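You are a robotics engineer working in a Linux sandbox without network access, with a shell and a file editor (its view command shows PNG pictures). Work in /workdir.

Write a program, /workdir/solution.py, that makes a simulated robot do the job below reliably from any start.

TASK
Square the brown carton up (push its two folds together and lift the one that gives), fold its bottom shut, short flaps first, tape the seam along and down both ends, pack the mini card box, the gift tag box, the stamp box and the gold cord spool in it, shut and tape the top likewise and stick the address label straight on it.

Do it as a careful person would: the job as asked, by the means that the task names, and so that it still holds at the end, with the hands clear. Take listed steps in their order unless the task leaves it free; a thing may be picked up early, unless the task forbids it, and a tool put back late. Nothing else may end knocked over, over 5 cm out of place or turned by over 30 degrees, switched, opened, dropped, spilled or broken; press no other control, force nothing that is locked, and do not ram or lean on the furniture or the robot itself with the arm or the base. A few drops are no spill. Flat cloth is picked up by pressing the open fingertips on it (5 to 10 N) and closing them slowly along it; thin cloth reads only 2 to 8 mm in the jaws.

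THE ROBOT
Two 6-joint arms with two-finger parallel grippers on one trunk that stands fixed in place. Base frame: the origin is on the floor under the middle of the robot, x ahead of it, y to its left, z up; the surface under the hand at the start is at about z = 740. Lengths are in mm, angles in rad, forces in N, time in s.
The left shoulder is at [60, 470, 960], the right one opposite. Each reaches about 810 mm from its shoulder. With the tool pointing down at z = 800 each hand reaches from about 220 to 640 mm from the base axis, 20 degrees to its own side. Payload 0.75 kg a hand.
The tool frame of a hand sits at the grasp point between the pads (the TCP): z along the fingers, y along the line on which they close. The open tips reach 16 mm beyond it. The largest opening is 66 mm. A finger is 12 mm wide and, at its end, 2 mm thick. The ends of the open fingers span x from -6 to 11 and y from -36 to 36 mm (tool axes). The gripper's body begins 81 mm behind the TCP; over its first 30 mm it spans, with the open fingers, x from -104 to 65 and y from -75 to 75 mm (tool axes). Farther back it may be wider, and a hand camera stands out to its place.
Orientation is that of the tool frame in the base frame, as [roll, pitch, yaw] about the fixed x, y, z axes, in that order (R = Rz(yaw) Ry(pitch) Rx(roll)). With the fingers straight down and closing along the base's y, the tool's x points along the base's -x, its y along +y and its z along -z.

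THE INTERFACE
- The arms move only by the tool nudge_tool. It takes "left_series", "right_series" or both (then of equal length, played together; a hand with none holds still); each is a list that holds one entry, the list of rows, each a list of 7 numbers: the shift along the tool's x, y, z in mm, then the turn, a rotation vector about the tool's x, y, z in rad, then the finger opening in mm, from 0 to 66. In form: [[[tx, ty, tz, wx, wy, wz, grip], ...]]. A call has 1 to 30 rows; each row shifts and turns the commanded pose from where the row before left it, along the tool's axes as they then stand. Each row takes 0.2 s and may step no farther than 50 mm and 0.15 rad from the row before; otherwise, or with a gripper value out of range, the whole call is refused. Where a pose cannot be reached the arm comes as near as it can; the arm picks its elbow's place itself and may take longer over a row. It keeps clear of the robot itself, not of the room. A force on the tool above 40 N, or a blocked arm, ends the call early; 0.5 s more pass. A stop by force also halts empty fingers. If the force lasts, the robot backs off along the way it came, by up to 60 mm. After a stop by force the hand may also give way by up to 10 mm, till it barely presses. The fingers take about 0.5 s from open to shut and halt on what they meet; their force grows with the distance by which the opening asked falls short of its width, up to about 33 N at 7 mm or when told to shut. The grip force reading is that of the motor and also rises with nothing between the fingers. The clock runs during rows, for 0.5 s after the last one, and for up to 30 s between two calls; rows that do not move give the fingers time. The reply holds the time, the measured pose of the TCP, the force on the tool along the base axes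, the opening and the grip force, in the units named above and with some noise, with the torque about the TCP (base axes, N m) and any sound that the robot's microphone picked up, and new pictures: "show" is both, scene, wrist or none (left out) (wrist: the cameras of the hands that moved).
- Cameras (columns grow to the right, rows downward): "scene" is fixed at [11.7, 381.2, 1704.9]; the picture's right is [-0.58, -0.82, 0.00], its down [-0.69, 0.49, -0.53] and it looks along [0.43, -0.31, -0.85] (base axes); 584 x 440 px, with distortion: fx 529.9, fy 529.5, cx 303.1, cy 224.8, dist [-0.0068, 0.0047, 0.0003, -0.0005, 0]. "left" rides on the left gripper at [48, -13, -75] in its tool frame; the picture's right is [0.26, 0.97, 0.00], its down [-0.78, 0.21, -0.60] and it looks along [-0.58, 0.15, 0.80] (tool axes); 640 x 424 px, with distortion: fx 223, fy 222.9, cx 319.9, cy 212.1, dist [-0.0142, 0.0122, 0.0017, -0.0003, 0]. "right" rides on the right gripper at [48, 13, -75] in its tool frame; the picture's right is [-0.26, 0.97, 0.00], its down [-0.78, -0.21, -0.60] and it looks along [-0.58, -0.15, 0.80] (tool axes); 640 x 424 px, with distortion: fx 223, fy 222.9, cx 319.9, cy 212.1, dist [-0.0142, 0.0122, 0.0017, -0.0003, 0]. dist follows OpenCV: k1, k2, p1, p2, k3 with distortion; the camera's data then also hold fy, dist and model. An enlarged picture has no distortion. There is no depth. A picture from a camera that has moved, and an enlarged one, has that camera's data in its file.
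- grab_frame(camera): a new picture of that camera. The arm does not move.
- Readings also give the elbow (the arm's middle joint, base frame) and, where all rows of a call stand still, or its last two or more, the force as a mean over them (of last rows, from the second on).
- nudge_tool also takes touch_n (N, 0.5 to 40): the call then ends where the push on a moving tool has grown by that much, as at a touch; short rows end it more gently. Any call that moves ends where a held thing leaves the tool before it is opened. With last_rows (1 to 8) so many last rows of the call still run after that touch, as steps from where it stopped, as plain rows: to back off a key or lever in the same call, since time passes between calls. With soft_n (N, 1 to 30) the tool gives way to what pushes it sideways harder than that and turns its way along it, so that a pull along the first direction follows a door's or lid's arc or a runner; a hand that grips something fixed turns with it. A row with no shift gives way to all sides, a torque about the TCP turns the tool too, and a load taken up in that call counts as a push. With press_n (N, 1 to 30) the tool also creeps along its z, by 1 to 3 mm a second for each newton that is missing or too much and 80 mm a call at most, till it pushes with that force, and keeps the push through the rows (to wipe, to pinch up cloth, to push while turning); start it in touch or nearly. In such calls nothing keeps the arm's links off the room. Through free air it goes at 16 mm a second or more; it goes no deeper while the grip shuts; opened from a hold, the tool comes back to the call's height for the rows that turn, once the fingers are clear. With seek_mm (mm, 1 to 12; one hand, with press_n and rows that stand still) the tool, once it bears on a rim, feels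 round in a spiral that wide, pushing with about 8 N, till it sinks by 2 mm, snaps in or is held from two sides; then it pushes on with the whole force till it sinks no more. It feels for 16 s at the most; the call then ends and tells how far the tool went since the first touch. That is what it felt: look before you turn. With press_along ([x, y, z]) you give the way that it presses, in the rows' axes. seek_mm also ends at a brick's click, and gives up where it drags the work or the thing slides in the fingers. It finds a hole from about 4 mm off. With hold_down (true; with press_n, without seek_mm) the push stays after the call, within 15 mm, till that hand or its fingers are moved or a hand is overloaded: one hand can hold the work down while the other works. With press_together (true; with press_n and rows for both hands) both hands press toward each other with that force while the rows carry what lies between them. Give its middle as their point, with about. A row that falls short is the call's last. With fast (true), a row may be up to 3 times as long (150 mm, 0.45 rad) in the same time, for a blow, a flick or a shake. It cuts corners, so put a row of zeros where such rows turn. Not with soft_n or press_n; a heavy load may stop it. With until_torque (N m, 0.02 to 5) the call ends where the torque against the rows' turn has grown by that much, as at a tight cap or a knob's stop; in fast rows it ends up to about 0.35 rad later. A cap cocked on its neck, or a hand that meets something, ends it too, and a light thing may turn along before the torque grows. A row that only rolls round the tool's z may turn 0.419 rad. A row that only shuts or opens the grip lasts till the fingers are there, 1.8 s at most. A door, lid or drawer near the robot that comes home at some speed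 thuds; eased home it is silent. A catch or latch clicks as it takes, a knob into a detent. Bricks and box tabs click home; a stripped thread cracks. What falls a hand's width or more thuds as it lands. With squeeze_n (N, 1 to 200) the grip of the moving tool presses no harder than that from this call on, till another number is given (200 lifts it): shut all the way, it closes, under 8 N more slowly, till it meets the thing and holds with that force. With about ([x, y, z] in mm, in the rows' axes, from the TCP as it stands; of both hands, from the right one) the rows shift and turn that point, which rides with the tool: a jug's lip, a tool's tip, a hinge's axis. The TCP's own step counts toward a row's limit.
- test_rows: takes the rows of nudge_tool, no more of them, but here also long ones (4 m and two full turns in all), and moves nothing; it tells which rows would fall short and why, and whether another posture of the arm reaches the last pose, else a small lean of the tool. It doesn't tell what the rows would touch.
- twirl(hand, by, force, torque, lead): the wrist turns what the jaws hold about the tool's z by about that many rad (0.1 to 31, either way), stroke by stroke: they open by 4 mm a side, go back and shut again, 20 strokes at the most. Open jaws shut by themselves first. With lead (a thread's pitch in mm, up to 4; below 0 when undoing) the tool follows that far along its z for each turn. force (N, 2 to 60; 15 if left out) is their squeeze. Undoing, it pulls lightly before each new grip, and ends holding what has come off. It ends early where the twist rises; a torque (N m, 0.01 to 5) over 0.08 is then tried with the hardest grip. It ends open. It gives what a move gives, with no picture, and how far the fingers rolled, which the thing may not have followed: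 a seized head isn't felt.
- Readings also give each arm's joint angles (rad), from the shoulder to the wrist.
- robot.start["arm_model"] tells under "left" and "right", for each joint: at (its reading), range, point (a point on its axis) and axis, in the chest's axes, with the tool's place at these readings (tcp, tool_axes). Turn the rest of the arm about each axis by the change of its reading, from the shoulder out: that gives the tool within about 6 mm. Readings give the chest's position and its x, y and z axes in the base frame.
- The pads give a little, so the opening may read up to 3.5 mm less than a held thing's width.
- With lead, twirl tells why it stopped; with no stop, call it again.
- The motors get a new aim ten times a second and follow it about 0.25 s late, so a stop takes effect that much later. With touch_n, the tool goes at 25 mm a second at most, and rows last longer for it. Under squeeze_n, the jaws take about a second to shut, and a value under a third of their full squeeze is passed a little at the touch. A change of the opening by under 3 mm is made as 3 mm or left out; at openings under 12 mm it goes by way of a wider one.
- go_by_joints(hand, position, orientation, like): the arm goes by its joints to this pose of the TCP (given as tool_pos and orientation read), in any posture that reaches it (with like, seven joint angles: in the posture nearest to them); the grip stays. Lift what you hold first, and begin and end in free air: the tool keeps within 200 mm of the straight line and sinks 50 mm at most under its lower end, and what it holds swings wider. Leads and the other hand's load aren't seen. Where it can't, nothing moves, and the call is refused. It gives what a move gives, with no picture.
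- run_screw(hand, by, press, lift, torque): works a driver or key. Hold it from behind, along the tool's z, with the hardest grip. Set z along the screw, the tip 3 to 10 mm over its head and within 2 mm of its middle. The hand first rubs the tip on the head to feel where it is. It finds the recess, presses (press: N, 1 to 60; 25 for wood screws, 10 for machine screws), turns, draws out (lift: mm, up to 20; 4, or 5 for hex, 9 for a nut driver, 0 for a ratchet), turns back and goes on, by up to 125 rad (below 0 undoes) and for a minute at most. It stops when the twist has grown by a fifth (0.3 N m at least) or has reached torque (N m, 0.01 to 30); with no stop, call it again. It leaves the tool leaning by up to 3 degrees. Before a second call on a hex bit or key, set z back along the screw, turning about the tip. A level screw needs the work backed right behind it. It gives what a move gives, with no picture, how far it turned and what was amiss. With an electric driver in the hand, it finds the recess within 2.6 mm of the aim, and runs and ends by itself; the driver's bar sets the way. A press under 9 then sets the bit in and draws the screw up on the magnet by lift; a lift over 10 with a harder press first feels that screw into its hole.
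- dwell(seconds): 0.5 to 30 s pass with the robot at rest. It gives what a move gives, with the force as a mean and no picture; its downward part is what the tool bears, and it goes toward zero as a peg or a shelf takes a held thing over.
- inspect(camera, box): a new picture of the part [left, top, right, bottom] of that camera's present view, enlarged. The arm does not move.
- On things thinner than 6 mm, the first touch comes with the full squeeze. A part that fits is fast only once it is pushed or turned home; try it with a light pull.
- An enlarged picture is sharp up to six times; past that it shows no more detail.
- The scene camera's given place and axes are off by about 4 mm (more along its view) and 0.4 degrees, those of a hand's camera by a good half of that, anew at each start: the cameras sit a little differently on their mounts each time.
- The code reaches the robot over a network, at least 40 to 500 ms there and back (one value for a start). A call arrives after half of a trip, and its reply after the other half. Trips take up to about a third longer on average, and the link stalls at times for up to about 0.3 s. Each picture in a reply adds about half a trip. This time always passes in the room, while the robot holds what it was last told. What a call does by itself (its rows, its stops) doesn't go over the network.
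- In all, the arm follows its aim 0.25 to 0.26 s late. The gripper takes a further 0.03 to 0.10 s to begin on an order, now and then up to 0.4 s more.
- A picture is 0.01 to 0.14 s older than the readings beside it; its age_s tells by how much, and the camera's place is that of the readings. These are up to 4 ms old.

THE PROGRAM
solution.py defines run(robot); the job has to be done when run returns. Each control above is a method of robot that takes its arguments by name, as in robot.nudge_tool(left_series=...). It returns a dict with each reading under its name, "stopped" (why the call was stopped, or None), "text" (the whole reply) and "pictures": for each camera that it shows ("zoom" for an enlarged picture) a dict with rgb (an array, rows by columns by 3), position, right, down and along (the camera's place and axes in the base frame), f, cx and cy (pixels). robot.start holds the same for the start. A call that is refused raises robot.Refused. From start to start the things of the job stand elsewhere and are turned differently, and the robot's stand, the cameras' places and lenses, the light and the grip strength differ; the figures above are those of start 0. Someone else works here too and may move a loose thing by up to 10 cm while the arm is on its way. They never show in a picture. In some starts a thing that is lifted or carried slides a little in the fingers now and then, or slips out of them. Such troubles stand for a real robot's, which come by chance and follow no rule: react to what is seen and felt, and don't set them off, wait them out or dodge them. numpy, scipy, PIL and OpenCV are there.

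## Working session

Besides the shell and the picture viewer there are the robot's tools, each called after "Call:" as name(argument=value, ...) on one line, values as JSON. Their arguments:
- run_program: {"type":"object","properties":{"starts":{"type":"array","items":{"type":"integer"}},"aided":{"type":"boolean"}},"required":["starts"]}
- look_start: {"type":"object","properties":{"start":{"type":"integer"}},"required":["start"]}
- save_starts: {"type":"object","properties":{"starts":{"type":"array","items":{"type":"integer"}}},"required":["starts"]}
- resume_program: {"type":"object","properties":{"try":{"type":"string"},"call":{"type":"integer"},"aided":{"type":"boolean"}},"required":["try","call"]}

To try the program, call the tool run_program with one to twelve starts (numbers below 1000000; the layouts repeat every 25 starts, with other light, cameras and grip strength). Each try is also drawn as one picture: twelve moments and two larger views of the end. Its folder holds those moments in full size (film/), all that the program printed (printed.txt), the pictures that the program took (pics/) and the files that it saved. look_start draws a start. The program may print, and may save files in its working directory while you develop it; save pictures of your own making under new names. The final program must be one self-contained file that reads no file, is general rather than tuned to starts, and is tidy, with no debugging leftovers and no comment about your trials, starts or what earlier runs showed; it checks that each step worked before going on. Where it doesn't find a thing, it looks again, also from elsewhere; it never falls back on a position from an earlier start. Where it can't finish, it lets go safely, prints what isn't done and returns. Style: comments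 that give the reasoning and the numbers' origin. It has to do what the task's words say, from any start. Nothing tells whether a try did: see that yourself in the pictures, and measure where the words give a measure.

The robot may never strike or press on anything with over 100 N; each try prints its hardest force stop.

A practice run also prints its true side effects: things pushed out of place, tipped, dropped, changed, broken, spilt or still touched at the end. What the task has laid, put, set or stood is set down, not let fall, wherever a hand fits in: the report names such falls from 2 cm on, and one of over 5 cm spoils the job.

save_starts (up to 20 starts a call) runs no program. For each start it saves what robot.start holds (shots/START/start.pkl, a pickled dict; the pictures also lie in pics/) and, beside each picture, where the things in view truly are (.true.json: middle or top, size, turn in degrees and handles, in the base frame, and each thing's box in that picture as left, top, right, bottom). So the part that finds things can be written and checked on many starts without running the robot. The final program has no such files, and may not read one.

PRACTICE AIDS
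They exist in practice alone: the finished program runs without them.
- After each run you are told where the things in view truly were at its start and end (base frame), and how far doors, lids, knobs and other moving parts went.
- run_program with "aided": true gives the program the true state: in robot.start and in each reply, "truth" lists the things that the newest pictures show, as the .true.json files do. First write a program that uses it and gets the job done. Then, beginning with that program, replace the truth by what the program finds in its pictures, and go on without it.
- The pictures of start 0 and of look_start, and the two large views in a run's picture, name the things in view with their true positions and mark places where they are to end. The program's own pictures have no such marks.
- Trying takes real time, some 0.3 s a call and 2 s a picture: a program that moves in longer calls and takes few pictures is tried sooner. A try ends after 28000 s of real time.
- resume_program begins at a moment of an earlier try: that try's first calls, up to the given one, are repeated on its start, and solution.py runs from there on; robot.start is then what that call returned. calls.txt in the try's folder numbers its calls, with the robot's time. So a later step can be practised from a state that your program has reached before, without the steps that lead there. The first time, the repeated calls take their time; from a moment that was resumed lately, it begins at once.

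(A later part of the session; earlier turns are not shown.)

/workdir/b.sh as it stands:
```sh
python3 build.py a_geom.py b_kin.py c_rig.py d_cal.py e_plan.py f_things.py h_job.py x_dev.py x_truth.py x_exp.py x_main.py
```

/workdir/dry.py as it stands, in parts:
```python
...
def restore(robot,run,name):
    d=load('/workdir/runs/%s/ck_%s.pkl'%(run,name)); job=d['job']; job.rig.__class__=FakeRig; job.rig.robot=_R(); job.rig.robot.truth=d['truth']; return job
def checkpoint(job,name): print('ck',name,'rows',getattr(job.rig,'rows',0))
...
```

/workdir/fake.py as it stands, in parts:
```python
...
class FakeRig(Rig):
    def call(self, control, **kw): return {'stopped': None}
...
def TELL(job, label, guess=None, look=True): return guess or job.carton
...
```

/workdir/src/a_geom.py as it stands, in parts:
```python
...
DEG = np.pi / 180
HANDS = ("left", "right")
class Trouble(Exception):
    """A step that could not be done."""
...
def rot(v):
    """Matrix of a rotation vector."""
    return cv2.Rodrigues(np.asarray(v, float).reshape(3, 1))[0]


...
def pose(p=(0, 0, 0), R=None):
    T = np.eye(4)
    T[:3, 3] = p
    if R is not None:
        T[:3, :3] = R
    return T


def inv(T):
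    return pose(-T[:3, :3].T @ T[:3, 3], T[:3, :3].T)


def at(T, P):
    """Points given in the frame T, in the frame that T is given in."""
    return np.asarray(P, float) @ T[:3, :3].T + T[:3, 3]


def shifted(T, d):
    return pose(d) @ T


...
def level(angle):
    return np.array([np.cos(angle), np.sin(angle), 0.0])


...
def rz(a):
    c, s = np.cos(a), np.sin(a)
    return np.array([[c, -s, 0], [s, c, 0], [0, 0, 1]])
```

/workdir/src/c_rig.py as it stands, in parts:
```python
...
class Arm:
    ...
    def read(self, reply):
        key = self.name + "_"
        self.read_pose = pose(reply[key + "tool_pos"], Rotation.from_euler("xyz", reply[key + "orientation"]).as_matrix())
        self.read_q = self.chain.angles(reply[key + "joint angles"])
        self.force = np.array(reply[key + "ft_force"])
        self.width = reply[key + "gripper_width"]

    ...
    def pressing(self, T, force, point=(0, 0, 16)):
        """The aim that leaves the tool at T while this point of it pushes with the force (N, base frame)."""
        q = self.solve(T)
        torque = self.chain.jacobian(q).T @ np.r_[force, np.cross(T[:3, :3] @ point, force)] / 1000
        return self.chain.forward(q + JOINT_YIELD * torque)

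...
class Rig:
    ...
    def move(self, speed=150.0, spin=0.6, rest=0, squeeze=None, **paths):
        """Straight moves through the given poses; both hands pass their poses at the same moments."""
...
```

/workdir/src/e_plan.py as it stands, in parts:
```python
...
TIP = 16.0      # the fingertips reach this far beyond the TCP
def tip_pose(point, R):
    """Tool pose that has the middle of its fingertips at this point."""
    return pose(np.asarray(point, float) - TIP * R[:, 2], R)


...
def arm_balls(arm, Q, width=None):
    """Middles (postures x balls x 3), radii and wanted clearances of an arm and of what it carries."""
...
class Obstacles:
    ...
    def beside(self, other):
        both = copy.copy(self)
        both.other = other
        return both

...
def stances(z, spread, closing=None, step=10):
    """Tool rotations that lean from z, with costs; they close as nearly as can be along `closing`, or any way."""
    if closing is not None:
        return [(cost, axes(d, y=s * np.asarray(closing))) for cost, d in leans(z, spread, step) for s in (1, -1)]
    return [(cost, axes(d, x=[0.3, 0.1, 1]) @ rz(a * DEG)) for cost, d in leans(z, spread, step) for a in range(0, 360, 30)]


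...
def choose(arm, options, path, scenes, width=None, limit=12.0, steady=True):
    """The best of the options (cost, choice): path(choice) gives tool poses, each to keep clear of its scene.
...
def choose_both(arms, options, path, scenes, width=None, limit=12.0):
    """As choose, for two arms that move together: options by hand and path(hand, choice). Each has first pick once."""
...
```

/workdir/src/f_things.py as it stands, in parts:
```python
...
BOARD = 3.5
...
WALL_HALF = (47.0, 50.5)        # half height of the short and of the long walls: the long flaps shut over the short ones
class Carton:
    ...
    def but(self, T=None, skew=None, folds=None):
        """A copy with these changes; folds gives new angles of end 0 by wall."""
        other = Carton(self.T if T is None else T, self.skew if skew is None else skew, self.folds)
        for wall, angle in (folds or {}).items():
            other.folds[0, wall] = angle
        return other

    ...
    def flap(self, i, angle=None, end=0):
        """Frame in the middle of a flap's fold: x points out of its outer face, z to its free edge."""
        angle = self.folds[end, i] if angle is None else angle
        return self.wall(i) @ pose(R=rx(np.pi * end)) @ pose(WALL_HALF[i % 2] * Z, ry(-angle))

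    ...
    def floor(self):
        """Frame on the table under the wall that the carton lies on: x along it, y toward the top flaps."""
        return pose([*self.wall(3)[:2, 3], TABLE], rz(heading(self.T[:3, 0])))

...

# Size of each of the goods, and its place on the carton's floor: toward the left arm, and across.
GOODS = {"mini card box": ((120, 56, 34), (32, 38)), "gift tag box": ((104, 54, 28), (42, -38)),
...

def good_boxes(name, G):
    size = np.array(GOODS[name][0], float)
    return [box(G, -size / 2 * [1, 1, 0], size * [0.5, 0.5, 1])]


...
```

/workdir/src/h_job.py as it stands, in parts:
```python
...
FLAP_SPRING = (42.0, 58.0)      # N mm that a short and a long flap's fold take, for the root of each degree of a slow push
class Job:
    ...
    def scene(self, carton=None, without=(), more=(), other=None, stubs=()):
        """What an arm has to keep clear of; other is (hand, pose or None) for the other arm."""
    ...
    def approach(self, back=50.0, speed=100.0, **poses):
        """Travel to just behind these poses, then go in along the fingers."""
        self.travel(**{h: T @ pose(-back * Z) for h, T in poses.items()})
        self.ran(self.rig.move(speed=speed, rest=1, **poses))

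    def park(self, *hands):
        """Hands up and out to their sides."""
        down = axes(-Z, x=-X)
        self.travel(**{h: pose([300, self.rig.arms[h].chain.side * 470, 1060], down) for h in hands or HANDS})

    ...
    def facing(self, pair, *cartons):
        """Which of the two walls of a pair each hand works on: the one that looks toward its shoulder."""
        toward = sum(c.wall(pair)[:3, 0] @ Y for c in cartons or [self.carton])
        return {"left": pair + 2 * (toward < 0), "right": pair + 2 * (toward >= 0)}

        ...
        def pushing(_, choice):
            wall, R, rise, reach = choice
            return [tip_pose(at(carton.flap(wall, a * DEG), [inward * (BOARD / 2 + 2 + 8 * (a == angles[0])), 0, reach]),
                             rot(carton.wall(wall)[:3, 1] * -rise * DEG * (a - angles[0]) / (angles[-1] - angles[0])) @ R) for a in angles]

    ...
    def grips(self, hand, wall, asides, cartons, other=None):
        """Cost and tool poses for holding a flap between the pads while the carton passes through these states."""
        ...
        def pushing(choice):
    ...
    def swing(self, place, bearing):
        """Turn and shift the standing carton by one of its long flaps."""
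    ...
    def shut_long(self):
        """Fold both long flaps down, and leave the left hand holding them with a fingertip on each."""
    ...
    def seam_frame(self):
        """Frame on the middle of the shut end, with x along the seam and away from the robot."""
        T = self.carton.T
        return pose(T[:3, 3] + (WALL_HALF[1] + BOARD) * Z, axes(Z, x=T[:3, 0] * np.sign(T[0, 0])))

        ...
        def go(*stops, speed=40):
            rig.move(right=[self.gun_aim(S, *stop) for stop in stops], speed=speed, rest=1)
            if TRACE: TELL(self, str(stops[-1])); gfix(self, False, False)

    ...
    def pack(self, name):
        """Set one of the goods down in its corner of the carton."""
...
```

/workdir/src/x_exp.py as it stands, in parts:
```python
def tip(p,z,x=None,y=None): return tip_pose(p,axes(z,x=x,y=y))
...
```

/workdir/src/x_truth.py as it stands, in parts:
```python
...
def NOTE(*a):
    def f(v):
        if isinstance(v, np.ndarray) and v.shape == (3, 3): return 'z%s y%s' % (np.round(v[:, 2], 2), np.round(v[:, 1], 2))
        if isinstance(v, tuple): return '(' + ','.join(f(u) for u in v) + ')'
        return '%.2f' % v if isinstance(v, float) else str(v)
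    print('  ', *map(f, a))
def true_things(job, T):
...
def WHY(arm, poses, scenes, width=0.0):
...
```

```bash
cd /workdir; cat src/h_job.py
```

```text
# ---------------------------------------------------------------------------
# The job.
# ---------------------------------------------------------------------------
FLAP_SPRING = (42.0, 58.0)      # N mm that a short and a long flap's fold take, for the root of each degree of a slow push


class Job:
    def __init__(self, robot):
        self.rig = Rig(robot)
        self.carton = None
        self.things = {"table": [box(np.eye(4), [-300, -1500, TABLE - 200], [1500, 1500, TABLE])],
                       "stand": [box(np.eye(4), [-300, -640, 0], [180, 640, 840])]}

    # -- Getting about ------------------------------------------------------

    def scene(self, carton=None, without=(), more=(), other=None, stubs=()):
        """What an arm has to keep clear of; other is (hand, pose or None) for the other arm."""
        carton = carton or self.carton
        boxes = [b for name, some in self.things.items() if name not in without for b in some] + list(more)
        if carton is not None and "carton" not in without:
            boxes += carton.boxes(stubs)
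        if other is not None:
            arm = self.rig.arms[other[0]]
            other = arm_balls(arm, arm.aim_q if other[1] is None else arm.solve(other[1]))
        return Obstacles(boxes, other)

    def pick(self, hand, options, path, scenes, what, width=0.0):
        cost, choice = choose(self.rig.arms[hand], options, path, scenes, width)
        if choice is None:
            raise Trouble("the %s hand has no room to %s" % (hand, what))
        NOTE("pick", what, hand, cost, choice)
        if cost > 3: WHY(self.rig.arms[hand], path(choice), scenes, width)
        return choice

    def travel(self, **poses):
        """Bring the hands to these poses by free ways: both at once, unless they would meet."""
        rig = self.rig
        goals = {h: rig.arms[h].solve(T) for h, T in poses.items()}
        if len(goals) == 2:
            joints = rig.rows_of(**{h: route(rig.arms[h], q, self.scene()) for h, q in goals.items()})
            (a, radii_a, _), (b, radii_b, _) = (arm_balls(rig.arms[h], joints[h]) for h in HANDS)
            apart = np.array([(cdist(p, q) - radii_a[:, None] - radii_b).min() for p, q in zip(a, b)])
            if apart.min() > min(40, apart[0] - 1, apart[-1] - 1):
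                return self.ran(rig.play(joints))
        for h, q in goals.items():
            way = route(rig.arms[h], q, self.scene(other=(HANDS[h == "left"], None)))
            self.ran(rig.play(rig.rows_of(**{h: way})))

    def ran(self, through):
        if not through:
            raise Trouble("an arm met something that it should not have")

    def approach(self, back=50.0, speed=100.0, **poses):
        """Travel to just behind these poses, then go in along the fingers."""
        self.travel(**{h: T @ pose(-back * Z) for h, T in poses.items()})
        self.ran(self.rig.move(speed=speed, rest=1, **poses))

    def park(self, *hands):
        """Hands up and out to their sides."""
        down = axes(-Z, x=-X)
        self.travel(**{h: pose([300, self.rig.arms[h].chain.side * 470, 1060], down) for h in hands or HANDS})

    # -- Squaring -----------------------------------------------------------

    def square_up(self):
        rig, C = self.rig, self.carton.floor()
        way = C[:3, :3]
        # skew, distance of the fingertip from the fold that stays down, elevation of the fingers (degrees, mm, degrees)
        sweep = np.array([[0, 148, 55], [10, 147, 53], [20, 146, 50], [35, 143, 44], [50, 140, 38], [65, 138, 33],
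                          [80, 138, 30], [92, 138, 30], [104, 138, 32], [116, 138, 35]], float)
        scenes = [self.scene(lying_carton(C, max(2, skew) * DEG)) for skew in sweep[:, 0]]

        def pin(R, y=-128.5, z=BOARD + 1.5):
            return tip_pose(at(C, [35, y, z]), R)

        def lifting(choice, preload=True):
            place, steep, bearing, side = choice
            poses = []
            for skew, r, elevation in sweep:
                elevation = (elevation + steep * max(0, 1 - skew / 50)) * DEG
                z = way @ (np.cos(elevation) * level(np.pi - bearing * DEG) - np.sin(elevation) * Z)
                r = r if preload else max(r, 166 - skew / 8)
                point = [LONG / 2, place, -1 if preload else 3] + ry(-skew * DEG) @ [r, 0, -BOARD * np.sin(skew * DEG)]
                poses.append(tip_pose(at(C, point), axes(z, y=side * Z)) @ pose([0, side * OPEN / 2, 0]))
            return poses

        options = stances(way @ [0, 1, -1], 30, closing=Z, step=5)
        R = self.pick("left", options, lambda R: [pin(R)] * len(scenes), scenes, "hold the carton down")
        options = [((abs(place + 35) / 60) ** 2 + (steep / 20) ** 2 + (bearing / 40) ** 2, (place, steep, bearing, side))
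                   for place in (-72, -55, -35, 0, 35, 70) for steep in (0, 7, 14, 20) for bearing in range(-20, 51, 10) for side in (1, -1)]
        choice = self.pick("right", options, lambda c: lifting(c, False), scenes, "lift the fold", OPEN)
        arc = lifting(choice)
        outside = shifted(arc[0], way @ [22, 0, 8])
        rig.left.grip, rig.right.grip = 0, OPEN
        self.travel(left=pin(R, -160, 45), right=shifted(outside, 70 * Z))
        rig.move(left=pin(R, -148, 10), right=outside, speed=80)
        rig.move(left=pin(R, -148, -6), speed=25, rest=2)
        height = lambda: at(rig.left.now, TIP * Z)[2] - TABLE
        floor = height()
        rig.move(left=[pin(R, -148, floor + 4.5), pin(R, -139, floor + 4.5)], speed=20, rest=2)
        error = height() - floor - 4.5
        NOTE("floor", floor, error)
        rig.move(left=pin(R, -123, floor + 4.5 - error), speed=20, rest=1)
        NOTE("in", height() - floor)
        rig.move(left=pin(R, -122, floor - 11), speed=20, rest=1)
        NOTE("down", height() - floor)
        TELL(self, "pin")
        rig.move(right=[shifted(outside, -9 * Z), arc[0]], speed=25, rest=1)
        TELL(self, "wedge")
        rig.move(right=arc[1:3], speed=40, rest=1)
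        TELL(self, "20")
        rig.move(right=arc[3:5], speed=60, rest=1)
        TELL(self, "50")
        rig.move(right=arc[5:8], speed=60, rest=1)
        TELL(self, "92")
        self.arc, self.C, self.R = arc, C, R

    # -- Turning the carton -------------------------------------------------

    def facing(self, pair, *cartons):
        """Which of the two walls of a pair each hand works on: the one that looks toward its shoulder."""
        toward = sum(c.wall(pair)[:3, 0] @ Y for c in cartons or [self.carton])
        return {"left": pair + 2 * (toward < 0), "right": pair + 2 * (toward >= 0)}

    def roll(self, pair, rising, place, bearing):
        """A quarter turn of the carton that stands with its shut end up; the way `rising` (its frame) comes to point up.

        Only the pads have friction, so each open hand straddles an edge and presses one pad's end on a wall, near the
        corner that is to rise. That makes a free pivot: the lifted carton tips by its own weight, till it hangs beyond
        the angle at which its lowest edge passes under the pivot. That edge is set down, and the carton rolled over it.
        """
        rig, carton = self.rig, self.carton
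        up = np.round(carton.T[2, :3])
        corners = at(inv(carton.T), box_corners(carton.boxes()))
        edge = corners[np.argmin(corners @ (up + rising))]
        pivot = rising * ((SHORT, LONG)[pair] / 2 - 17) + up * 26
        hang = 64 * DEG
        axis, spin = np.cross(rising, up), wrap(bearing - heading(carton.T[:3, 0]))
        last = carton.but(T=pose([*place, 0], rz(spin) @ carton.T[:3, :3] @ rot(axis * np.pi / 2))).on_table()
        landing = [last.but(T=last.T @ turn_about(edge, axis * (a - np.pi / 2))) for a in np.linspace(hang - 6 * DEG, np.pi / 2, 4)]
        hanging = at(landing[0].T, pivot) - 0.3 * (at(last.T, pivot) - at(landing[0].T, pivot))
        cartons = [carton]
        for s in np.linspace(0, 1, 7)[1:]:
            R = rz(s * s * spin) @ carton.T[:3, :3] @ rot(axis * s * hang)
            way = (1 - s * s) * at(carton.T, pivot) + s * s * hanging
            cartons.append(carton.but(T=pose(way - R @ pivot, R)).on_table(14 * (s > 0.6)))
        cartons += landing
        walls, scenes = self.facing(pair, *cartons), [self.scene(c) for c in cartons]
        turns = [np.arctan2(c.T[2, :3] @ rising, c.T[2, :3] @ up) for c in cartons]

        def holding(hand, choice, off=0.0):
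            round_, tilt, slant, side = choice
            poses = []
            for c, turn in zip(cartons, turns):
                n = c.wall(walls[hand])[:3, 0]
                point = at(c.T, pivot)
                point = point + n * (n @ (c.wall(walls[hand])[:3, 3] - point) + BOARD / 2 + off)
                free = c.T[:3, :3] @ rot(-axis * (round_ * DEG + turn - np.clip(1.2 * (turn - 22 * DEG), 0, 50 * DEG))) @ up
                across = np.sin(tilt * DEG) * free - np.cos(tilt * DEG) * n
                z = rot(across * slant * DEG) @ (-np.cos(tilt * DEG) * free - np.sin(tilt * DEG) * n)
                poses.append(tip_pose(point + across * OPEN / 2, axes(z, y=side * across)))
            return poses

        options = [(((a - 25) / 60) ** 2 + (slant / 25) ** 2 + abs(tilt - 42) / 20, (a, tilt, slant, side))
                   for a in range(-15, 66, 10) for tilt in (42, 50) for slant in (-30, -15, 0, 15, 30) for side in (1, -1)]
        choices = {h: self.pick(h, options, lambda c: holding(h, c, 3), scenes, "take hold of the carton", OPEN) for h in HANDS}
        rig.left.grip = rig.right.grip = OPEN
        self.approach(back=40, **{h: holding(h, c, 8)[0] for h, c in choices.items()})
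        rig.settle(*HANDS, tries=1)
        paths = {h: [rig.arms[h].pressing(T, -7 * c.wall(walls[h])[:3, 0], [0, -choice[-1] * OPEN / 2, TIP])
                     for T, c in zip(holding(h, choice), cartons)] for h, choice in choices.items()}
        rig.move(speed=30, rest=1, **{h: p[0] for h, p in paths.items()})
        def say(l, g):
            k = TELL(self, l, g); print('      pads', *[np.round(at(inv(k.T), at(rig.arms[h].now, [0, -choices[h][-1] * OPEN / 2, TIP])) - pivot) for h in HANDS]); return k
        say("squeezed", carton)
        for k in range(1, len(cartons)):
            rig.move(speed=80, **{h: p[k] for h, p in paths.items()})
            got = say("  plan %s %d" % (np.round(cartons[k].T[:3, 3]), turns[k] / DEG), cartons[k])
            assert abs(got.T[2, 3] - cartons[k].T[2, 3]) < 15 and abs(np.arctan2(got.T[2, :3] @ rising, got.T[2, :3] @ up) - turns[k]) < 0.4
        self.carton = last
        away = {h: holding(h, c, 10)[-1] for h, c in choices.items()}
        rig.move(speed=60, **{h: [T, T @ pose(-40 * Z)] for h, T in away.items()})
        self.carton = TELL(self, "turned")

    def stand_up(self, place, bearing):
        """Raise the lying carton by its upper flap, so that this end comes on top; the other end slides on the table."""
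        rig, carton = self.rig, self.carton
        wall = 1 if carton.T[2, 1] > 0 else 3
        axis, spin = np.cross(carton.T[:3, 2], Z), wrap(bearing - heading(carton.T[:3, 0]))
        cartons = []
        for s in np.linspace(0, 1, 10):
            way = carton.T[:3, 3] + s * np.r_[place - carton.T[:2, 3], 0]
            cartons.append(carton.but(T=pose(way, rz(s * spin) @ rot(unit(axis) * s * np.pi / 2) @ carton.T[:3, :3])).on_table())
        scenes = [self.scene(c, stubs=[wall]) for c in cartons]

        def holding(choice):
            aside, slant, side = choice
            grasp = pose([0, aside, FLAP - 10], axes(rx(slant * DEG) @ -Z, y=side * X))
            return [c.flap(wall) @ grasp for c in cartons]

        def path(choice):
            poses = holding(choice)
            return [poses[0] @ pose(-45 * Z)] + poses

        options = [((aside / 50) ** 2 + (slant / 45) ** 2, (aside, slant, side))
                   for aside in range(-60, 61, 20) for slant in range(-50, 51, 10) for side in (1, -1)]
        choice = self.pick("right", options, path, scenes[:1] + scenes, "take the carton by a flap", 30.0)
        poses = holding(choice)
        rig.right.grip = 36
        self.approach(back=45, right=poses[0])
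        rig.settle("right", tries=1)
        rig.fingers(right=0, squeeze=15, rows=6)
        TELL(self, "gripped")
        for k in range(1, len(cartons), 3):
            rig.move(speed=100, rest=1, right=poses[k:k + 3])
            TELL(self, "  plan %s" % np.round(cartons[k + 2].T[:3, 3]), cartons[k + 2])
        self.carton = cartons[-1]
        rig.fingers(right=36)
        rig.move(speed=80, right=poses[-1] @ pose(-45 * Z))
        self.carton = TELL(self, "stood")

    # -- Flaps --------------------------------------------------------------

    def bend(self, pair, angles):
        """Push two opposite flaps through these angles (degrees) with the shut fingertips, which stay on them.

        The two pushes cancel, so the carton stays where it is.
        """
        rig, carton = self.rig, self.carton
        inward = np.sign(angles[-1] - angles[0])
        scenes = [self.scene(carton.but(folds={pair: a * DEG, pair + 2: a * DEG}), stubs=(pair, pair + 2)) for a in angles]

        def pushing(_, choice):
            wall, R, rise, reach = choice
            return [tip_pose(at(carton.flap(wall, a * DEG), [inward * (BOARD / 2 + 2 + 8 * (a == angles[0])), 0, reach]),
                             rot(carton.wall(wall)[:3, 1] * -rise * DEG * (a - angles[0]) / (angles[-1] - angles[0])) @ R) for a in angles]

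        def ways(wall):
            steep = carton.wall(wall)[:3, :3] @ [-np.tan((38 - min(0, angles[0]) / 2 if inward > 0 else -15) * DEG), 0, -1]
            return [(cost + abs(rise) / 100 + (64 - reach) / 40, (wall, R, rise, reach)) for cost, R in stances(steep, 30, step=15)
                    for rise in ((0, 20, 35) if inward > 0 else (0, -20)) for reach in (64, 52)]

        wall = self.facing(pair)["left"]
        sides = [wall] + [(wall + 2) % 4] * int(abs(carton.wall(wall)[1, 0]) < 0.3)
        cost, choices = min((choose_both(rig.arms, {"left": ways(w), "right": ways((w + 2) % 4)}, pushing, scenes, 0.0) for w in sides),
                            key=lambda plan: plan[0])
        if choices is None:
            raise Trouble("the hands have no room to fold two flaps")
        NOTE("bend", cost, choices["left"], choices["right"])
        for h in HANDS: WHY(rig.arms[h], pushing(h, choices[h]), scenes)
        paths = {}
        for h, choice in choices.items():
            wall, start = choice[0], carton.folds[0, choice[0]] / DEG
            forces = [inward * FLAP_SPRING[pair] * np.clip(inward * (a - start), 0, 100) ** 0.5 / choice[3] for a in angles]
            paths[h] = [rig.arms[h].pressing(T, -force * carton.flap(wall, a * DEG)[:3, 0]) for T, a, force in zip(pushing(h, choice), angles, forces)]
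            rig.arms[h].grip = 0
        self.approach(**{h: p[0] for h, p in paths.items()})
        for k in range(1, len(angles)):
            rig.move(speed=50, rest=1, **{h: p[k] for h, p in paths.items()})
            TELL(self, "a%d" % angles[k])
        rig.call("dwell", seconds=4)
        self.carton = TELL(self, "held", carton.but(folds={wall: angles[-1] * DEG for wall in (pair, pair + 2)}))
        return paths

    def crease(self, pair, angles):
        """Bend two flaps and let them go; they spring back by about four tenths."""
        paths = self.bend(pair, angles)
        self.rig.move(speed=70, **{h: [p[-3], shifted(p[-3] @ pose(-25 * Z), 45 * Z)] for h, p in paths.items()})
        self.carton = TELL(self, "creased", self.carton.but(folds={wall: 0.585 * angles[-1] * DEG for wall in (pair, pair + 2)}))

    def grips(self, hand, wall, asides, cartons, other=None):
        """Cost and tool poses for holding a flap between the pads while the carton passes through these states."""
        scenes = [self.scene(c, stubs=[wall], other=other) for c in cartons]

        def path(choice):
            aside, slant, side = choice
            poses = [c.flap(wall) @ pose([0, aside, FLAP - 10], axes(rx(slant * DEG) @ -Z, y=side * X)) for c in cartons]
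            return [poses[0] @ pose(-45 * Z)] + poses

        options = [(cost + (slant / 45) ** 2, (aside, slant, side)) for cost, aside in asides for slant in range(-50, 51, 10) for side in (1, -1)]
        cost, choice = choose(self.rig.arms[hand], options, path, scenes[:1] + scenes, 30.0)
        NOTE("grip", hand, wall, cost, choice)
        return cost, choice and path(choice)[1:]

    def fold_short(self, hand, held, angles):
        rig, carton = self.rig, self.carton
        holder = HANDS[hand == "left"]
        wall = self.facing(0)[hand]
        W = carton.wall(wall)[:3, :3]
        corner = 1 if held == (wall + 1) % 4 else -1
        hold = self.grips(holder, held, [((80 - a) / 100, corner * a) for a in (40, 60, 80)], [carton])[1][0]
        scenes = [self.scene(carton.but(folds={wall: a * DEG}), other=(holder, hold)) for a in angles]

        def pushing(choice):
            lean, last, twist, aside = choice
            poses = []
            for a in angles:
                z = W @ [-np.tan(np.interp(a, [0, angles[-1]], [32, last]) * DEG), corner * np.tan(lean * DEG), -1]
                point = [BOARD / 2 + 2, corner * np.interp(a, [30, 80], [63, aside]), 66]
                poses.append(tip_pose(at(carton.flap(wall, a * DEG), point), axes(z, y=rz(twist * DEG) @ W[:, 0])))
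            return poses

        options = [(abs(lean - 25) / 30 + last / 40 + (50 - aside) / 30, (lean, last, twist + half, aside)) for lean in (15, 25, 35)
                   for last in (0, 10, 20) for twist in (-30, -15, 0, 15, 30) for half in (0, 180) for aside in (50, 40, 25)]
        poses = pushing(self.pick(hand, options, pushing, scenes, "fold a short flap"))
        rig.arms[holder].grip, rig.arms[hand].grip = 36, 0
        self.approach(back=45, **{holder: hold, hand: poses[0]})
        rig.settle(holder, tries=1)
        rig.fingers(squeeze=20, rows=6, **{holder: 0})
        for a, T in zip(angles[1:], poses[1:]):
            force = -np.interp(a, [0, 15, 135], [0, 4.5, 8]) * carton.flap(wall, a * DEG)[:3, 0]
            rig.move(speed=50, rest=1, **{hand: rig.arms[hand].pressing(T, force), holder: rig.arms[holder].pressing(hold, -force * [1, 1, 0])})
            TELL(self, "a%d" % a)
            NOTE("miss", np.round(rig.arms[hand].now[:3, 3] - T[:3, 3]), np.round(rig.arms[holder].now[:3, 3] - hold[:3, 3]))
        rig.call("dwell", seconds=5)
        TELL(self, "creased")
        rig.move(speed=80, rest=1, **{hand: [poses[-3], poses[-3] @ pose(-100 * Z)], holder: hold})
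        rig.fingers(**{holder: 36})
        rig.move(speed=80, rest=1, **{holder: hold @ pose(-45 * Z)})
        self.carton = TELL(self, "off")

    def swing(self, place, bearing):
        """Turn and shift the standing carton by one of its long flaps."""
        rig, T = self.rig, self.carton.T
        spin = wrap(bearing - heading(T[:3, 0]))
        steps = [self.carton.but(T=pose(T[:3, 3] + s * np.r_[place - T[:2, 3], 0] + 3 * (0 < s < 1) * Z, rz(s * spin) @ T[:3, :3]))
                 for s in np.linspace(0, 1, 6)]
        plans = [(*self.grips(h, wall, [((a / 50) ** 2, a) for a in (-40, -20, 0, 20, 40)], steps, other=(HANDS[h == "left"], None)), h)
                 for h in HANDS for wall in (1, 3)]
        _, poses, hand = min(plans, key=lambda plan: plan[0])
        rig.arms[hand].grip = 36
        self.approach(back=45, **{hand: poses[0]})
        rig.fingers(squeeze=20, rows=6, **{hand: 0})
        rig.move(speed=80, rest=1, **{hand: poses[1:]})
        self.carton = steps[-1]
        rig.fingers(**{hand: 36})
        rig.move(speed=80, **{hand: poses[-1] @ pose(-45 * Z)})
        self.carton = TELL(self, "swung")

    def shut_long(self):
        """Fold both long flaps down, and leave the left hand holding them with a fingertip on each."""
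        rig, left, right = self.rig, self.rig.left, self.rig.right
        first = self.carton.folds[0, [1, 3]].min() / DEG - 8
        self.bend(1, [first] + [a for a in (-12, 8, 25, 45, 65, 80, 92) if a > first + 10])
        S = self.seam_frame()
        along, across = S[:3, 0], S[:3, 1]
        hold = min((tip_pose(at(S, [-40, 0, 1]), axes(S[:3, :3] @ [np.sin(40 * DEG), 0, -np.cos(40 * DEG)], y=s * across)) for s in (1, -1)),
                   key=lambda T: abs(left.solve(T)[5]))
        # With the flap down, the right fingertip need only press straight down.
        tip = shifted(right.now, 50 * along)
        rig.move(right=right.pressing(tip, -9 * Z), speed=60)
        rig.move(left=shifted(left.now, 70 * Z + 50 * across), speed=80)
        TELL(self, "left off")
        left.grip = 36
        rig.move(left=shifted(hold, 60 * Z + 35 * across), speed=100)
        rig.move(left=[shifted(hold, 30 * Z + 15 * across), left.pressing(hold, -16 * Z)], speed=60, rest=2)
        rig.move(right=right.now @ pose(-80 * Z), speed=80, rest=1)
        self.carton = TELL(self, "fork")

    # -- Tape ---------------------------------------------------------------

    def plan_gun(self, G):
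        """The grip, and tool poses from the lying gun to the gun upright in the air; it is tipped up over its nose."""
        nose = at(G, [5, -8, -GUN_HEIGHT])

        def raising(choice, shares=(0.33, 0.65)):
            tilt, lean, elevation, veer = choice
            upright = rotvec(gun_pose(Z, elevation, rz(veer * DEG) @ -G[:3, 0])[:3, :3] @ G[:3, :3].T)
            poses = [turn_about(nose, upright * s) @ G @ gun_grip(tilt) for s in (*shares, 1)]
            return [G @ turn_about([0, 31, -10], lean * DEG * X) @ gun_grip(tilt)] + poses[:-1] + [shifted(poses[-1], [-20, 0, 110])]

        options = [(abs(tilt) / 15 + lean / 5 + abs(elevation - 45) / 40 + abs(veer + 15) / 50, (tilt, lean, elevation, veer))
                   for tilt in (0, -5, -10) for lean in range(2, 15) for elevation in (45, 60) for veer in (0, -15, -30)]
        choice = self.pick("right", options, raising, self.scene(without=["gun"]), "take up the tape gun", 22.0)
        return gun_grip(choice[0]), raising(choice, np.linspace(0.02 * choice[1], 0.65, 10))

    def bend_wrist(self, flipped):
        """High above the table, let the right wrist go over to its other posture."""
        arm = self.rig.right
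        T = pose([400, -380, 1080], axes([0.2, 0.5, -0.8], y=-Y if arm.flipped else Y))
        self.travel(right=T)
        arm.flipped = flipped
        self.ran(self.rig.jump("right", arm.solve(T @ pose(R=rz(np.pi)))))

    def take_gun(self):
        rig, arm = self.rig, self.rig.right
        arm.grip = 44
        if not arm.flipped:
            self.bend_wrist(True)
        self.grip, poses = self.plan_gun(self.G)
        self.travel(right=poses[0] @ pose(-90 * Z))
        del self.things["gun"]
        rig.move(right=poses[0] @ pose(-35 * Z), rest=1)
        rig.settle("right")
        rig.move(right=poses[0], speed=60, rest=1)
        rig.settle("right")
        rig.fingers(right=0, squeeze=200)
        middle = at(inv(self.grip), GUN_MIDDLE)
        arm.load = (0.25, middle)
        rig.move(right=poses[1:-1], speed=80, spin=0.4, rest=1)
        arm.load = (0.45, middle)
        arm.carried = np.c_[at(inv(self.grip), gun_balls()[:, :3]), gun_balls()[:, 3:]]
        rig.move(right=poses[-1], speed=80, spin=0.4, rest=1)

    def seam_frame(self):
        """Frame on the middle of the shut end, with x along the seam and away from the robot."""
        T = self.carton.T
        return pose(T[:3, 3] + (WALL_HALF[1] + BOARD) * Z, axes(Z, x=T[:3, 0] * np.sign(T[0, 0])))

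    def gun_aim(self, S, along, up, elevation, push_along=0.0, push_up=0.0):
        """The aim that has the roller's middle at this place of the seam frame, pushing with this force."""
        G = gun_pose(at(S, [along, 0, up]), elevation, -S[:3, 0])
        force = S[:3, :3] @ [push_along, 0, push_up]
        # Beyond 0.4 N m the handle prises the jaws apart, and the gun turns in them by 25 degrees for each N m.
        held = at(G, GUN_HELD)
        torque = G[:3, 2] @ (np.cross(G[:3, 3] - held, -force) + np.cross(at(G, GUN_MIDDLE) - held, -4.4 * Z)) / 1000
        T = G @ turn_about(GUN_HELD, -np.sign(torque) * max(0.0, abs(torque) - 0.4) * 25 * DEG * Z) @ self.grip
        return self.rig.right.pressing(T, force, at(inv(T), G[:3, 3]))

    def tape(self):
        rig, left = self.rig, self.rig.left
        S = self.seam_frame()

        def go(*stops, speed=40):
            rig.move(right=[self.gun_aim(S, *stop) for stop in stops], speed=speed, rest=1)
            if TRACE: TELL(self, str(stops[-1])); gfix(self, False, False)

        self.travel(right=self.gun_aim(S, 160, 40, 102))
        for _ in range(2):
            rig.move(right=self.gun_aim(S, 145, 25, 102), rest=1)
            rig.settle("right")
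            gfix(self, True)
        checkpoint(self, "hover")
        rig.move(right=self.gun_aim(S, 145, -45, 108), rest=1)
        rig.settle("right")
        go((125, -45, 108, -4), (125, -45, 108, -5.5))
        go((125, -8, 108, -5.5))
        go((125, 0, 105, -2.5), (124, 10, 102, -1.5), (118, 19, 102, -0.5), (102, 19, 100))
        go((100, 12, 100, 0, -7), (20, 12, 95, 0, -7))
        rig.move(left=[left.now @ pose(-15 * Z), shifted(left.now @ pose(-30 * Z), S[:3, :3] @ [-10, 70, 30])], speed=80, rest=1)
        left.grip = 0
        R = self.pick("left", stances(S[:3, :3] @ [0, -1, -1], 20), lambda R: [tip_pose(at(S, [30, 55, 2]), R)],
                      self.scene(without=["carton"], other=("right", None)), "hold the carton")
        hold = tip_pose(at(S, [30, 55, 2]), R)
        rig.move(left=[hold @ pose(-50 * Z), shifted(hold, 10 * Z), left.pressing(hold, -14 * Z)], speed=100, rest=1)
        go((-40, 12, 80, 0, -7), (-108, 12, 50, 0, -7), speed=60)
        go((-122, 12, 45, 0, -5), (-145, 10, 35), (-145, -10, 30), (-138, -38, 30))
        go((-125, -38, 30, 2.5), (-125, -38, 30, 5))
        go((-125, -52, 30, 5))
        go((-125, -52, 45, 5), (-128, -52, 60, 5))
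        go((-170, -50, 55), (-170, 60, 60))
        rig.move(left=[hold, hold @ pose(-60 * Z)], speed=60)
        self.carton = TELL(self, "taped")

    def put_gun(self):
        rig, arm = self.rig, self.rig.right
        grip, poses = self.plan_gun(self.G)
        poses = [T @ inv(grip) @ self.grip for T in poses]
        self.travel(right=poses[-1])
        rig.move(right=poses[-2], speed=80, spin=0.4)
        arm.load, arm.carried = (0.25, arm.load[1]), None
        rig.move(right=poses[-3::-1], speed=80, spin=0.4, rest=1)
        arm.load = None
        rig.fingers(right=44)
        rig.move(right=poses[0] @ pose(-90 * Z), speed=100)
        self.things["gun"] = gun_boxes(self.G)

    # -- Goods --------------------------------------------------------------

    def pack(self, name):
        """Set one of the goods down in its corner of the carton."""
        rig, arm, carton = self.rig, self.rig.left, self.carton
        size, (along, aside) = np.array(GOODS[name][0], float), GOODS[name][1]
        G = self.goods[name]
        near = np.sign(carton.T[:3, 0] @ (arm.chain.shoulder - carton.T[:3, 3]))
        slot = carton.T @ pose([near * along, aside, BOARD - WALL_HALF[0]], rz(np.pi * (near * along < 0)))
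        outward = np.sign(near * along * aside)

        def carrying(choice):
            spin, offset, lean, tilt = choice
            grip = tip_pose([offset, 0, size[2] - 15], axes(ry(-lean * DEG) @ -Z, x=X))
            take = G @ pose(R=rz(spin * DEG)) @ grip
            # The hand's rail is nearly as wide as the carton, so the hand leans till the rail is in the middle.
            put = slot @ turn_about([0, -outward * size[1] / 2, 0], outward * tilt * DEG * X) @ grip
            return [take, take @ pose(-60 * Z)] + [shifted(put, up * Z) for up in (190, 120, 80, 40, 0)]

        spins = range(0, 360, 30) if size[0] == size[1] else (0, 180)
        options = [(abs(offset) / 25 + lean / 60 + abs(tilt - 14) / 10, (spin, offset, lean, tilt)) for spin in spins
                   for offset in ((0,) if size[0] == size[1] else (-14, 0, 14)) for lean in (0, 8, 16, 24) for tilt in (10, 14, 18, 22)]
        width = min(OPEN, size[1] + 14)
        scene = self.scene(without=[name, "tray"])
        cost, choice = choose(arm, options, carrying, scene, width, steady=False)
        NOTE("pack", name, cost, choice); WHY(arm, carrying(choice), scene, width)
        take, over, above, *_, put = carrying(choice)
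        arm.grip = OPEN
        self.travel(left=over)
        rig.move(left=take @ pose(-25 * Z), rest=1)
        rig.settle("left")
        rig.move(left=take, speed=60, rest=1)
        rig.fingers(left=0, squeeze=10, rows=6)
        GOOD(self, name, "gripped")
        del self.things[name]
        rig.move(left=shifted(take, 70 * Z), speed=100)
        held = inv(take) @ G
        arm.grip, arm.carried = 0, np.c_[at(held, good_balls(size)[:, :3]), good_balls(size)[:, 3:]]
        self.travel(left=above)
        rig.settle("left")
        GOOD(self, name, "above")
        rig.move(left=shifted(put, 25 * Z), speed=110, rest=1)
        rig.settle("left", tries=1)
        rig.move(left=put, speed=50, rest=1)
        GOOD(self, name, "down")
        rig.fingers(left=width)
        arm.carried = None
        rig.move(left=[shifted(put, 30 * Z), above], speed=120)
        GOOD(self, name, "left")
        self.carton = TELL(self, "packed")
```

```bash
cd /workdir; python3 - <<'E'
import re
p='src/f_things.py'; s=open(p).read()
a=s.index("# Size of each of the goods"); b=s.index("def good_boxes")
s=s[:a]+'''# Size of each of the goods, and its place in the carton: toward the left arm, across and above the floor. They
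# are piled up at one end, so that the short flap at the other end has room to be creased.
GOODS = {"mini card box": ((120, 56, 34), (34, 38, 0)), "gift tag box": ((104, 54, 28), (36, -38, 0)),
         "stamp box": ((70, 48, 30), (35, 38, 34)), "gold cord spool": ((46, 46, 34), (35, -38, 28))}
ON_GOODS = 108      # degrees at which the other short flap comes to lie on the pile


'''+s[b:]
open(p,'w').write(s)
p='src/h_job.py'; s=open(p).read()
s=s.replace("size, (along, aside) = np.array(GOODS[name][0], float), GOODS[name][1]","size, (along, aside, height) = np.array(GOODS[name][0], float), GOODS[name][1]")
s=s.replace("BOARD - WALL_HALF[0]], rz(","BOARD - WALL_HALF[0] + height], rz(")
a=s.index("    def bend(self, pair, angles):"); b=s.index("    def grips(self")
s=s[:a]+'''    def pushing(self, wall, angles, choice):
        """Tool poses that keep the shut fingertips on a flap while it goes through these angles (degrees)."""
        R, rise, reach, aside = choice
        carton, inward = self.carton, np.sign(angles[-1] - angles[0])
        hinge = carton.wall(wall)[:3, 1]
        return [tip_pose(at(carton.flap(wall, a * DEG), [inward * (BOARD / 2 + 2 + 8 * (a == angles[0])), aside, reach]),
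                         rot(-hinge * rise * DEG * (a - angles[0]) / (angles[-1] - angles[0])) @ R) for a in angles]

    def plan_bend(self, moves):
        """Cost and choices for one or two hands; moves has for each its wall, the angles and the places along the flap."""
        carton, options = self.carton, {}
        steps = zip(*([(wall, a * DEG) for a in angles] for wall, angles, _ in moves.values()))
        scenes = [self.scene(carton.but(folds=dict(step)), stubs=dict(step)) for step in steps]
        for h, (wall, angles, asides) in moves.items():
            first, last = angles[0], angles[-1]
            # A finger's sides spread by 21 degrees, so it must lean more than that from the flap to touch with its tip.
            lean = -15 if last < first else 38 - first / (2 if first < 0 else 3)
            rises = (0, -20) if last < first else (0, 20, 35) if last < 130 else (35, 50, 65)
            steep = carton.wall(wall)[:3, :3] @ [-np.tan(lean * DEG), 0, -1]
            options[h] = [(cost + abs(rise) / 100 + (64 - reach) / 40 + k / 3, (R, rise, reach, aside)) for cost, R in stances(steep, 30, step=15)
                          for rise in rises for reach in (64, 52) for k, aside in enumerate(asides)]
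        if len(moves) == 2:
            return choose_both(self.rig.arms, options, lambda h, c: self.pushing(*moves[h][:2], c), scenes, 0.0)
        (h, move), = moves.items()
        other = self.rig.arms[HANDS[h == "left"]]
        scenes = [scene.beside(arm_balls(other, other.q)) for scene in scenes]
        cost, choice = choose(self.rig.arms[h], options[h], lambda c: self.pushing(*move[:2], c), scenes, 0.0)
        if choice: WHY(self.rig.arms[h], self.pushing(*move[:2], choice), scenes)
        return cost, choice and {h: choice}

    def bend(self, *alternatives, bearing=()):
        """Push flaps with the shut fingertips, by the best of the alternatives (see plan_bend). Returns the hands' paths.

        The flaps of the hands in `bearing` end lying on something, and those hands then hold the carton down.
        """
        rig, carton = self.rig, self.carton
        cost, choices, moves = min(((*self.plan_bend(moves), moves) for moves in alternatives), key=lambda plan: plan[0])
        if choices is None:
            raise Trouble("the hands have no room to fold the flaps")
        NOTE("bend", cost, *choices.items())
        paths = {}
        for h, (wall, angles, _) in moves.items():
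            inward, start, reach = np.sign(angles[-1] - angles[0]), carton.folds[0, wall] / DEG, choices[h][2]
            forces = [HOLD_DOWN if h in bearing and a == angles[-1] else
                      inward * FLAP_SPRING[wall % 2] * np.clip(inward * (a - start), 0, 100) ** 0.5 / reach for a in angles]
            paths[h] = [rig.arms[h].pressing(T, -force * carton.flap(wall, a * DEG)[:3, 0])
                        for T, a, force in zip(self.pushing(wall, angles, choices[h]), angles, forces)]
            rig.arms[h].grip = 0
        self.approach(**{h: p[0] for h, p in paths.items()})
        for k in range(1, len(angles)):
            rig.move(speed=50, rest=1, **{h: p[k] for h, p in paths.items()})
            TELL(self, "a%d" % angles[k])
        rig.call("dwell", seconds=4)
        self.carton = TELL(self, "held", carton.but(folds={wall: angles[-1] * DEG for wall, angles, _ in moves.values()}))
        return paths

    def let_go(self, paths):
        """Let bent flaps spring back, which they do by about four tenths."""
        self.rig.move(speed=70, **{h: [p[-3], shifted(p[-3] @ pose(-25 * Z), 45 * Z)] for h, p in paths.items()})
        self.carton = TELL(self, "creased")

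    def flare(self):
        """Bend the long flaps outward, out of the hand's way. The two pushes cancel, so the carton stays where it is."""
        angles = [10, 0, -15, -30, -45]
        self.let_go(self.bend(*({"left": (wall, angles, [0]), "right": (4 - wall, angles, [0])} for wall in (1, 3))))

    def crease_top(self):
        """Fold the short flaps over the goods. The free one is bent on down, so that it stays level when let go."""
        walls = self.facing(0)
        self.let_go(self.bend({"left": (walls["left"], [-10, 10, 35, 60, 85, 100] + [ON_GOODS] * 3, [0]),
                               "right": (walls["right"], [-10, 10, 35, 60, 85, 105, 125, 145, 162], [0])}, bearing=["left"]))

'''+s[b:]
a=s.index("    def shut_long(self):"); b=s.index("        S = self.seam_frame()\n        along, across")
s=s[:a]+'''    def shut_long(self, packed):
        """Fold both long flaps down, and leave the left hand holding them with a fingertip on each.

        They wedge fast on the edges of short flaps that stand over 5 degrees above level.
        """
        rig, left, right = self.rig, self.rig.left, self.rig.right
        walls, S = self.facing(1), self.seam_frame()

        def folding(hand, places):
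            wall = walls[hand]
            first = self.carton.folds[0, [wall] if packed else [1, 3]].min() / DEG - 8
            sense = np.sign(self.carton.wall(wall)[:3, 1] @ S[:3, 0])
            return {hand: (wall, [first] + [a for a in (-12, 8, 25, 45, 65, 80, 91) if a > first + 10], [sense * s for s in places])}

        if packed:
            # The flap over the pile could not be creased, so the left hand holds it till the first long flap lies on it.
            wall = 0 if self.carton.wall(0)[:3, 0] @ S[:3, 0] < 0 else 2
            first = self.carton.folds[0, wall] / DEG - 8
            sense = np.sign(self.carton.wall(wall)[:3, 1] @ S[:3, 1])
            held = self.bend({"left": (wall, [first, (first + ON_GOODS) / 2, ON_GOODS], [30 * sense, 40 * sense])}, bearing=["left"])
            self.bend(folding("right", [-20, 0, 20]), bearing=["right"])
            rig.move(left=[left.now @ pose(-15 * Z), left.now @ pose(-110 * Z)], speed=80)
            self.carton = TELL(self, "left out")
            self.bend(folding("left", [-20, -40]))
        else:
            self.bend(folding("left", [0]) | folding("right", [0]))
'''+s[b:]
s=s.replace("FLAP_SPRING = (42.0, 58.0)","HOLD_DOWN = 14.0                # N on the carton, so that the table's friction bears the push on one flap\nFLAP_SPRING = (42.0, 58.0)")
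s=s.replace("        tip = shifted(right.now, 50 * along)\n","        tip = shifted(right.now, (50 - at(inv(S), at(right.now, TIP * Z))[0]) * along)\n")
s=s.replace("rig.move(right=right.pressing(tip, -9 * Z), speed=60)","rig.move(right=right.pressing(tip, -HOLD_DOWN * Z), speed=60)")
open(p,'w').write(s)
E
cat > src/x_main.py <<'E'
def run(robot):
    job=restore(robot,'050_start10','flared'); rig=job.rig; L,R=rig.left,rig.right
    true_things(job,rig.robot.truth)
    job.park('right')
    for n in GOODS: job.pack(n)
    checkpoint(job,'packed')
    job.crease_top()
    checkpoint(job,'short2')
    job.park()
    job.swing(np.array([420,-20]),-35*DEG)
    checkpoint(job,'swung2')
    job.shut_long(True)
    checkpoint(job,'held2')
E
cat dry.py fake.py; sh b.sh; time python3 dry.py 2>&1 | cut -c1-220 | tail -50
```

```text
# dry run of x_main without physics
exec(open('/workdir/fake.py').read())
class _R: n=0; t=0; truth={}; fresh={}
def restore(robot,run,name):
    d=load('/workdir/runs/%s/ck_%s.pkl'%(run,name)); job=d['job']; job.rig.__class__=FakeRig; job.rig.robot=_R(); job.rig.robot.truth=d['truth']; return job
def checkpoint(job,name): print('ck',name,'rows',getattr(job.rig,'rows',0))
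def keep(*a): pass
def gerr(job): pass
def gfix(job,look=0,take=0): pass
exec(open('/workdir/src/x_main.py').read())
t=_time.time(); run(None); print('cpu %.1f'%(_time.time()-t))
# a stand-in robot without physics: arms go exactly where told. For checking plans offline.
exec(open('/workdir/off.py').read())
class FakeRig(Rig):
    def call(self, control, **kw): return {'stopped': None}
    def jump(self, h, q): a = self.arms[h]; print('  jump', np.round(a.aim_q / DEG), np.round(q / DEG)); a.aim_q = q; a.read_q = q - a.offset; return True
    def look(self, *a, **k): return None
    def play(self, joints, **o):
        n = len(next(iter(joints.values()))); self.rows = getattr(self, 'rows', 0) + n + 4 * int(np.ceil(n / 30))
        for h, qs in joints.items():
            a = self.arms[h]
            for q in qs:
                if a.chain.room(q) < 0.02: print('  !! limit', h, np.round(q / DEG)); break
            for p, q in zip([a.aim_q] + list(qs), qs):
                if np.abs(p - q).max() > 0.3: print('  !! jump', h, np.round(p / DEG), np.round(q / DEG)); break
            a.aim_q = qs[-1]; a.read_q = qs[-1] - a.offset
        return True
def fakejob(n):
    start = pickle.load(open('/workdir/shots/%d/start.pkl' % n, 'rb'))
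    class R: pass
    r = R(); r.start = start; job = Job(r); job.rig.__class__ = FakeRig
    T = {}
    for f in glob.glob('/workdir/shots/%d/pics/000_*.true.json' % n):
        for t in json.load(open(f))['things']: T[t['name']] = t
    if 'brown carton' not in T: return None
    c = T['brown carton']
    T.setdefault('red tape gun', dict(centre=[c['centre'][0] + 15, c['centre'][1] - 365, 0], yaw=0))
    if 'address label' in T: l = T['address label']; T.setdefault('label feeder', dict(centre=[l['centre'][0] + 25, l['centre'][1] - 5, 0], yaw=l['yaw'], size=[120, 118, 75]))
    true_things(job, T); job.truth = T
    job.things['leaflet'] = [box(pose([max(770, c['centre'][0] + 340), 0, 873], axes([-0.9, 0, 0.42], y=Z)), [-300, -150, -5], [300, 150, 5])]
    return job
def TELL(job, label, guess=None, look=True): return guess or job.carton
def GOOD(*a): pass
   pack mini card box 1.06 (180,-14,0,14)
   pack gift tag box 1.99 (0,0,8,14)
       #6 short 3 ball[-15 -46 -50] at[329 65 840] strain 0.0[-50 51 65 -5 80 44]
   pack stamp box 0.99 (180,0,8,14)
   pack gold cord spool 1.60 (120,0,8,10)
       #2 short -95 ball[ -5 -33 7] at[ 327 82 1003] strain 0.4[-51 39 43 -2 111 40]
       #6 short 1 ball[ -98 9 -132] at[387 -31 929] strain 0.0[-51 45 68 -2 79 42]
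ck packed rows 495
   bend 2.50 (left,(z[-0.14 -0.48 -0.87] y[ 0.91  0.27 -0.3 ],0,64,0)) (right,(z[ 0.19  0.5  -0.84] y[0.59 0.63 0.51],50,64,0))
ck short2 rows 597
   grip left 1 1.72 (20,-40,1)
   grip left 3 2.77 (-40,30,-1)
   grip right 1 12.00 None
   grip right 3 0.61 (0,0,1)
ck swung2 rows 696
   bend 0.13 (left,(z[ 0.06 -0.05 -1.  ] y[0.99 0.14 0.06],0,64,-30.00))
       #3 short 2 ball[-5 3 7] at[360 -66 897] strain 0.0[ 70 23 120 -114 46 -125]
       #4 short 6 ball[-8 6 -9] at[358 -62 897] strain 0.0[ 69 26 117 -114 45 -125]
       #5 short 4 ball[-13 11 -34] at[347 -66 897] strain 0.0[ 69 29 114 -115 45 -124]
       #7 short 6 ball[-13 -11 -34] at[343 -63 854] strain 0.0[ 68 34 112 -118 46 -121]
   bend 3.42 (right,(z[ 0.84  0.38 -0.38] y[0.36 0.13 0.92],0,52,-20.00))
   bend 0.18 (left,(z[-0.45 -0.65 -0.61] y[ 0.53  0.35 -0.77],0,64,20.00))
  !! jump left [-50.  22.  94.  -4.  29.  -9.] [-53.  22.  96.  13.  26. -27.]
ck held2 rows 982
cpu 6.1
real	0m6.664s
user	0m6.594s
sys	0m0.161s
```

```bash
cd /workdir; python3 - <<'E'
p='src/h_job.py'; s=open(p).read()
s=s.replace("@ [-np.tan(lean * DEG), 0, -1]\n            options[h]","@ [-np.tan(lean * DEG), -asides[0] / 80, -1]\n            options[h]")
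s=s.replace('folding("right", [-20, 0, 20])','folding("right", [0, -15, 15])').replace('folding("left", [-20, -40])','folding("left", [-10, -30])').replace("[30 * sense, 40 * sense]","[38 * sense]")
s=s.replace("for up in (190, 120, 80, 40, 0)]","for up in (190 - height, 120, 80, 40, 0)]")
open(p,'w').write(s)
E
sh b.sh; time python3 dry.py 2>&1 | cut -c1-220 | tail -12
```

```text
   grip right 1 12.00 None
   grip right 3 0.61 (0,0,1)
ck swung2 rows 691
   bend 1.13 (left,(z[ 0.15 -0.01 -0.99] y[0.97 0.19 0.14],0,64,-38.00))
       #4 short 4 ball[ 8 6 -9] at[393 -86 897] strain 0.0[ 32 28 110 96 49 -54]
       #5 short 2 ball[ 10 8 -20] at[396 -86 889] strain 0.0[ 33 31 107 97 48 -55]
       #7 short 5 ball[ 13 -11 -34] at[ 401 -102 855] strain 0.0[ 33 35 105 99 48 -58]
   bend 3.74 (right,(z[ 0.03  0.9  -0.43] y[-0.2   0.43  0.88],0,52,15.00))
   bend 0.15 (left,(z[-0.39 -0.69 -0.61] y[ 0.47  0.42 -0.78],0,64,10.00))
  !! jump left [-49.  23.  94.  -7.  29.  -8.] [-53.  22.  96.  12.  26. -27.]
ck held2 rows 972
cpu 6.9
real	0m7.366s
user	0m7.341s
sys	0m0.180s
```

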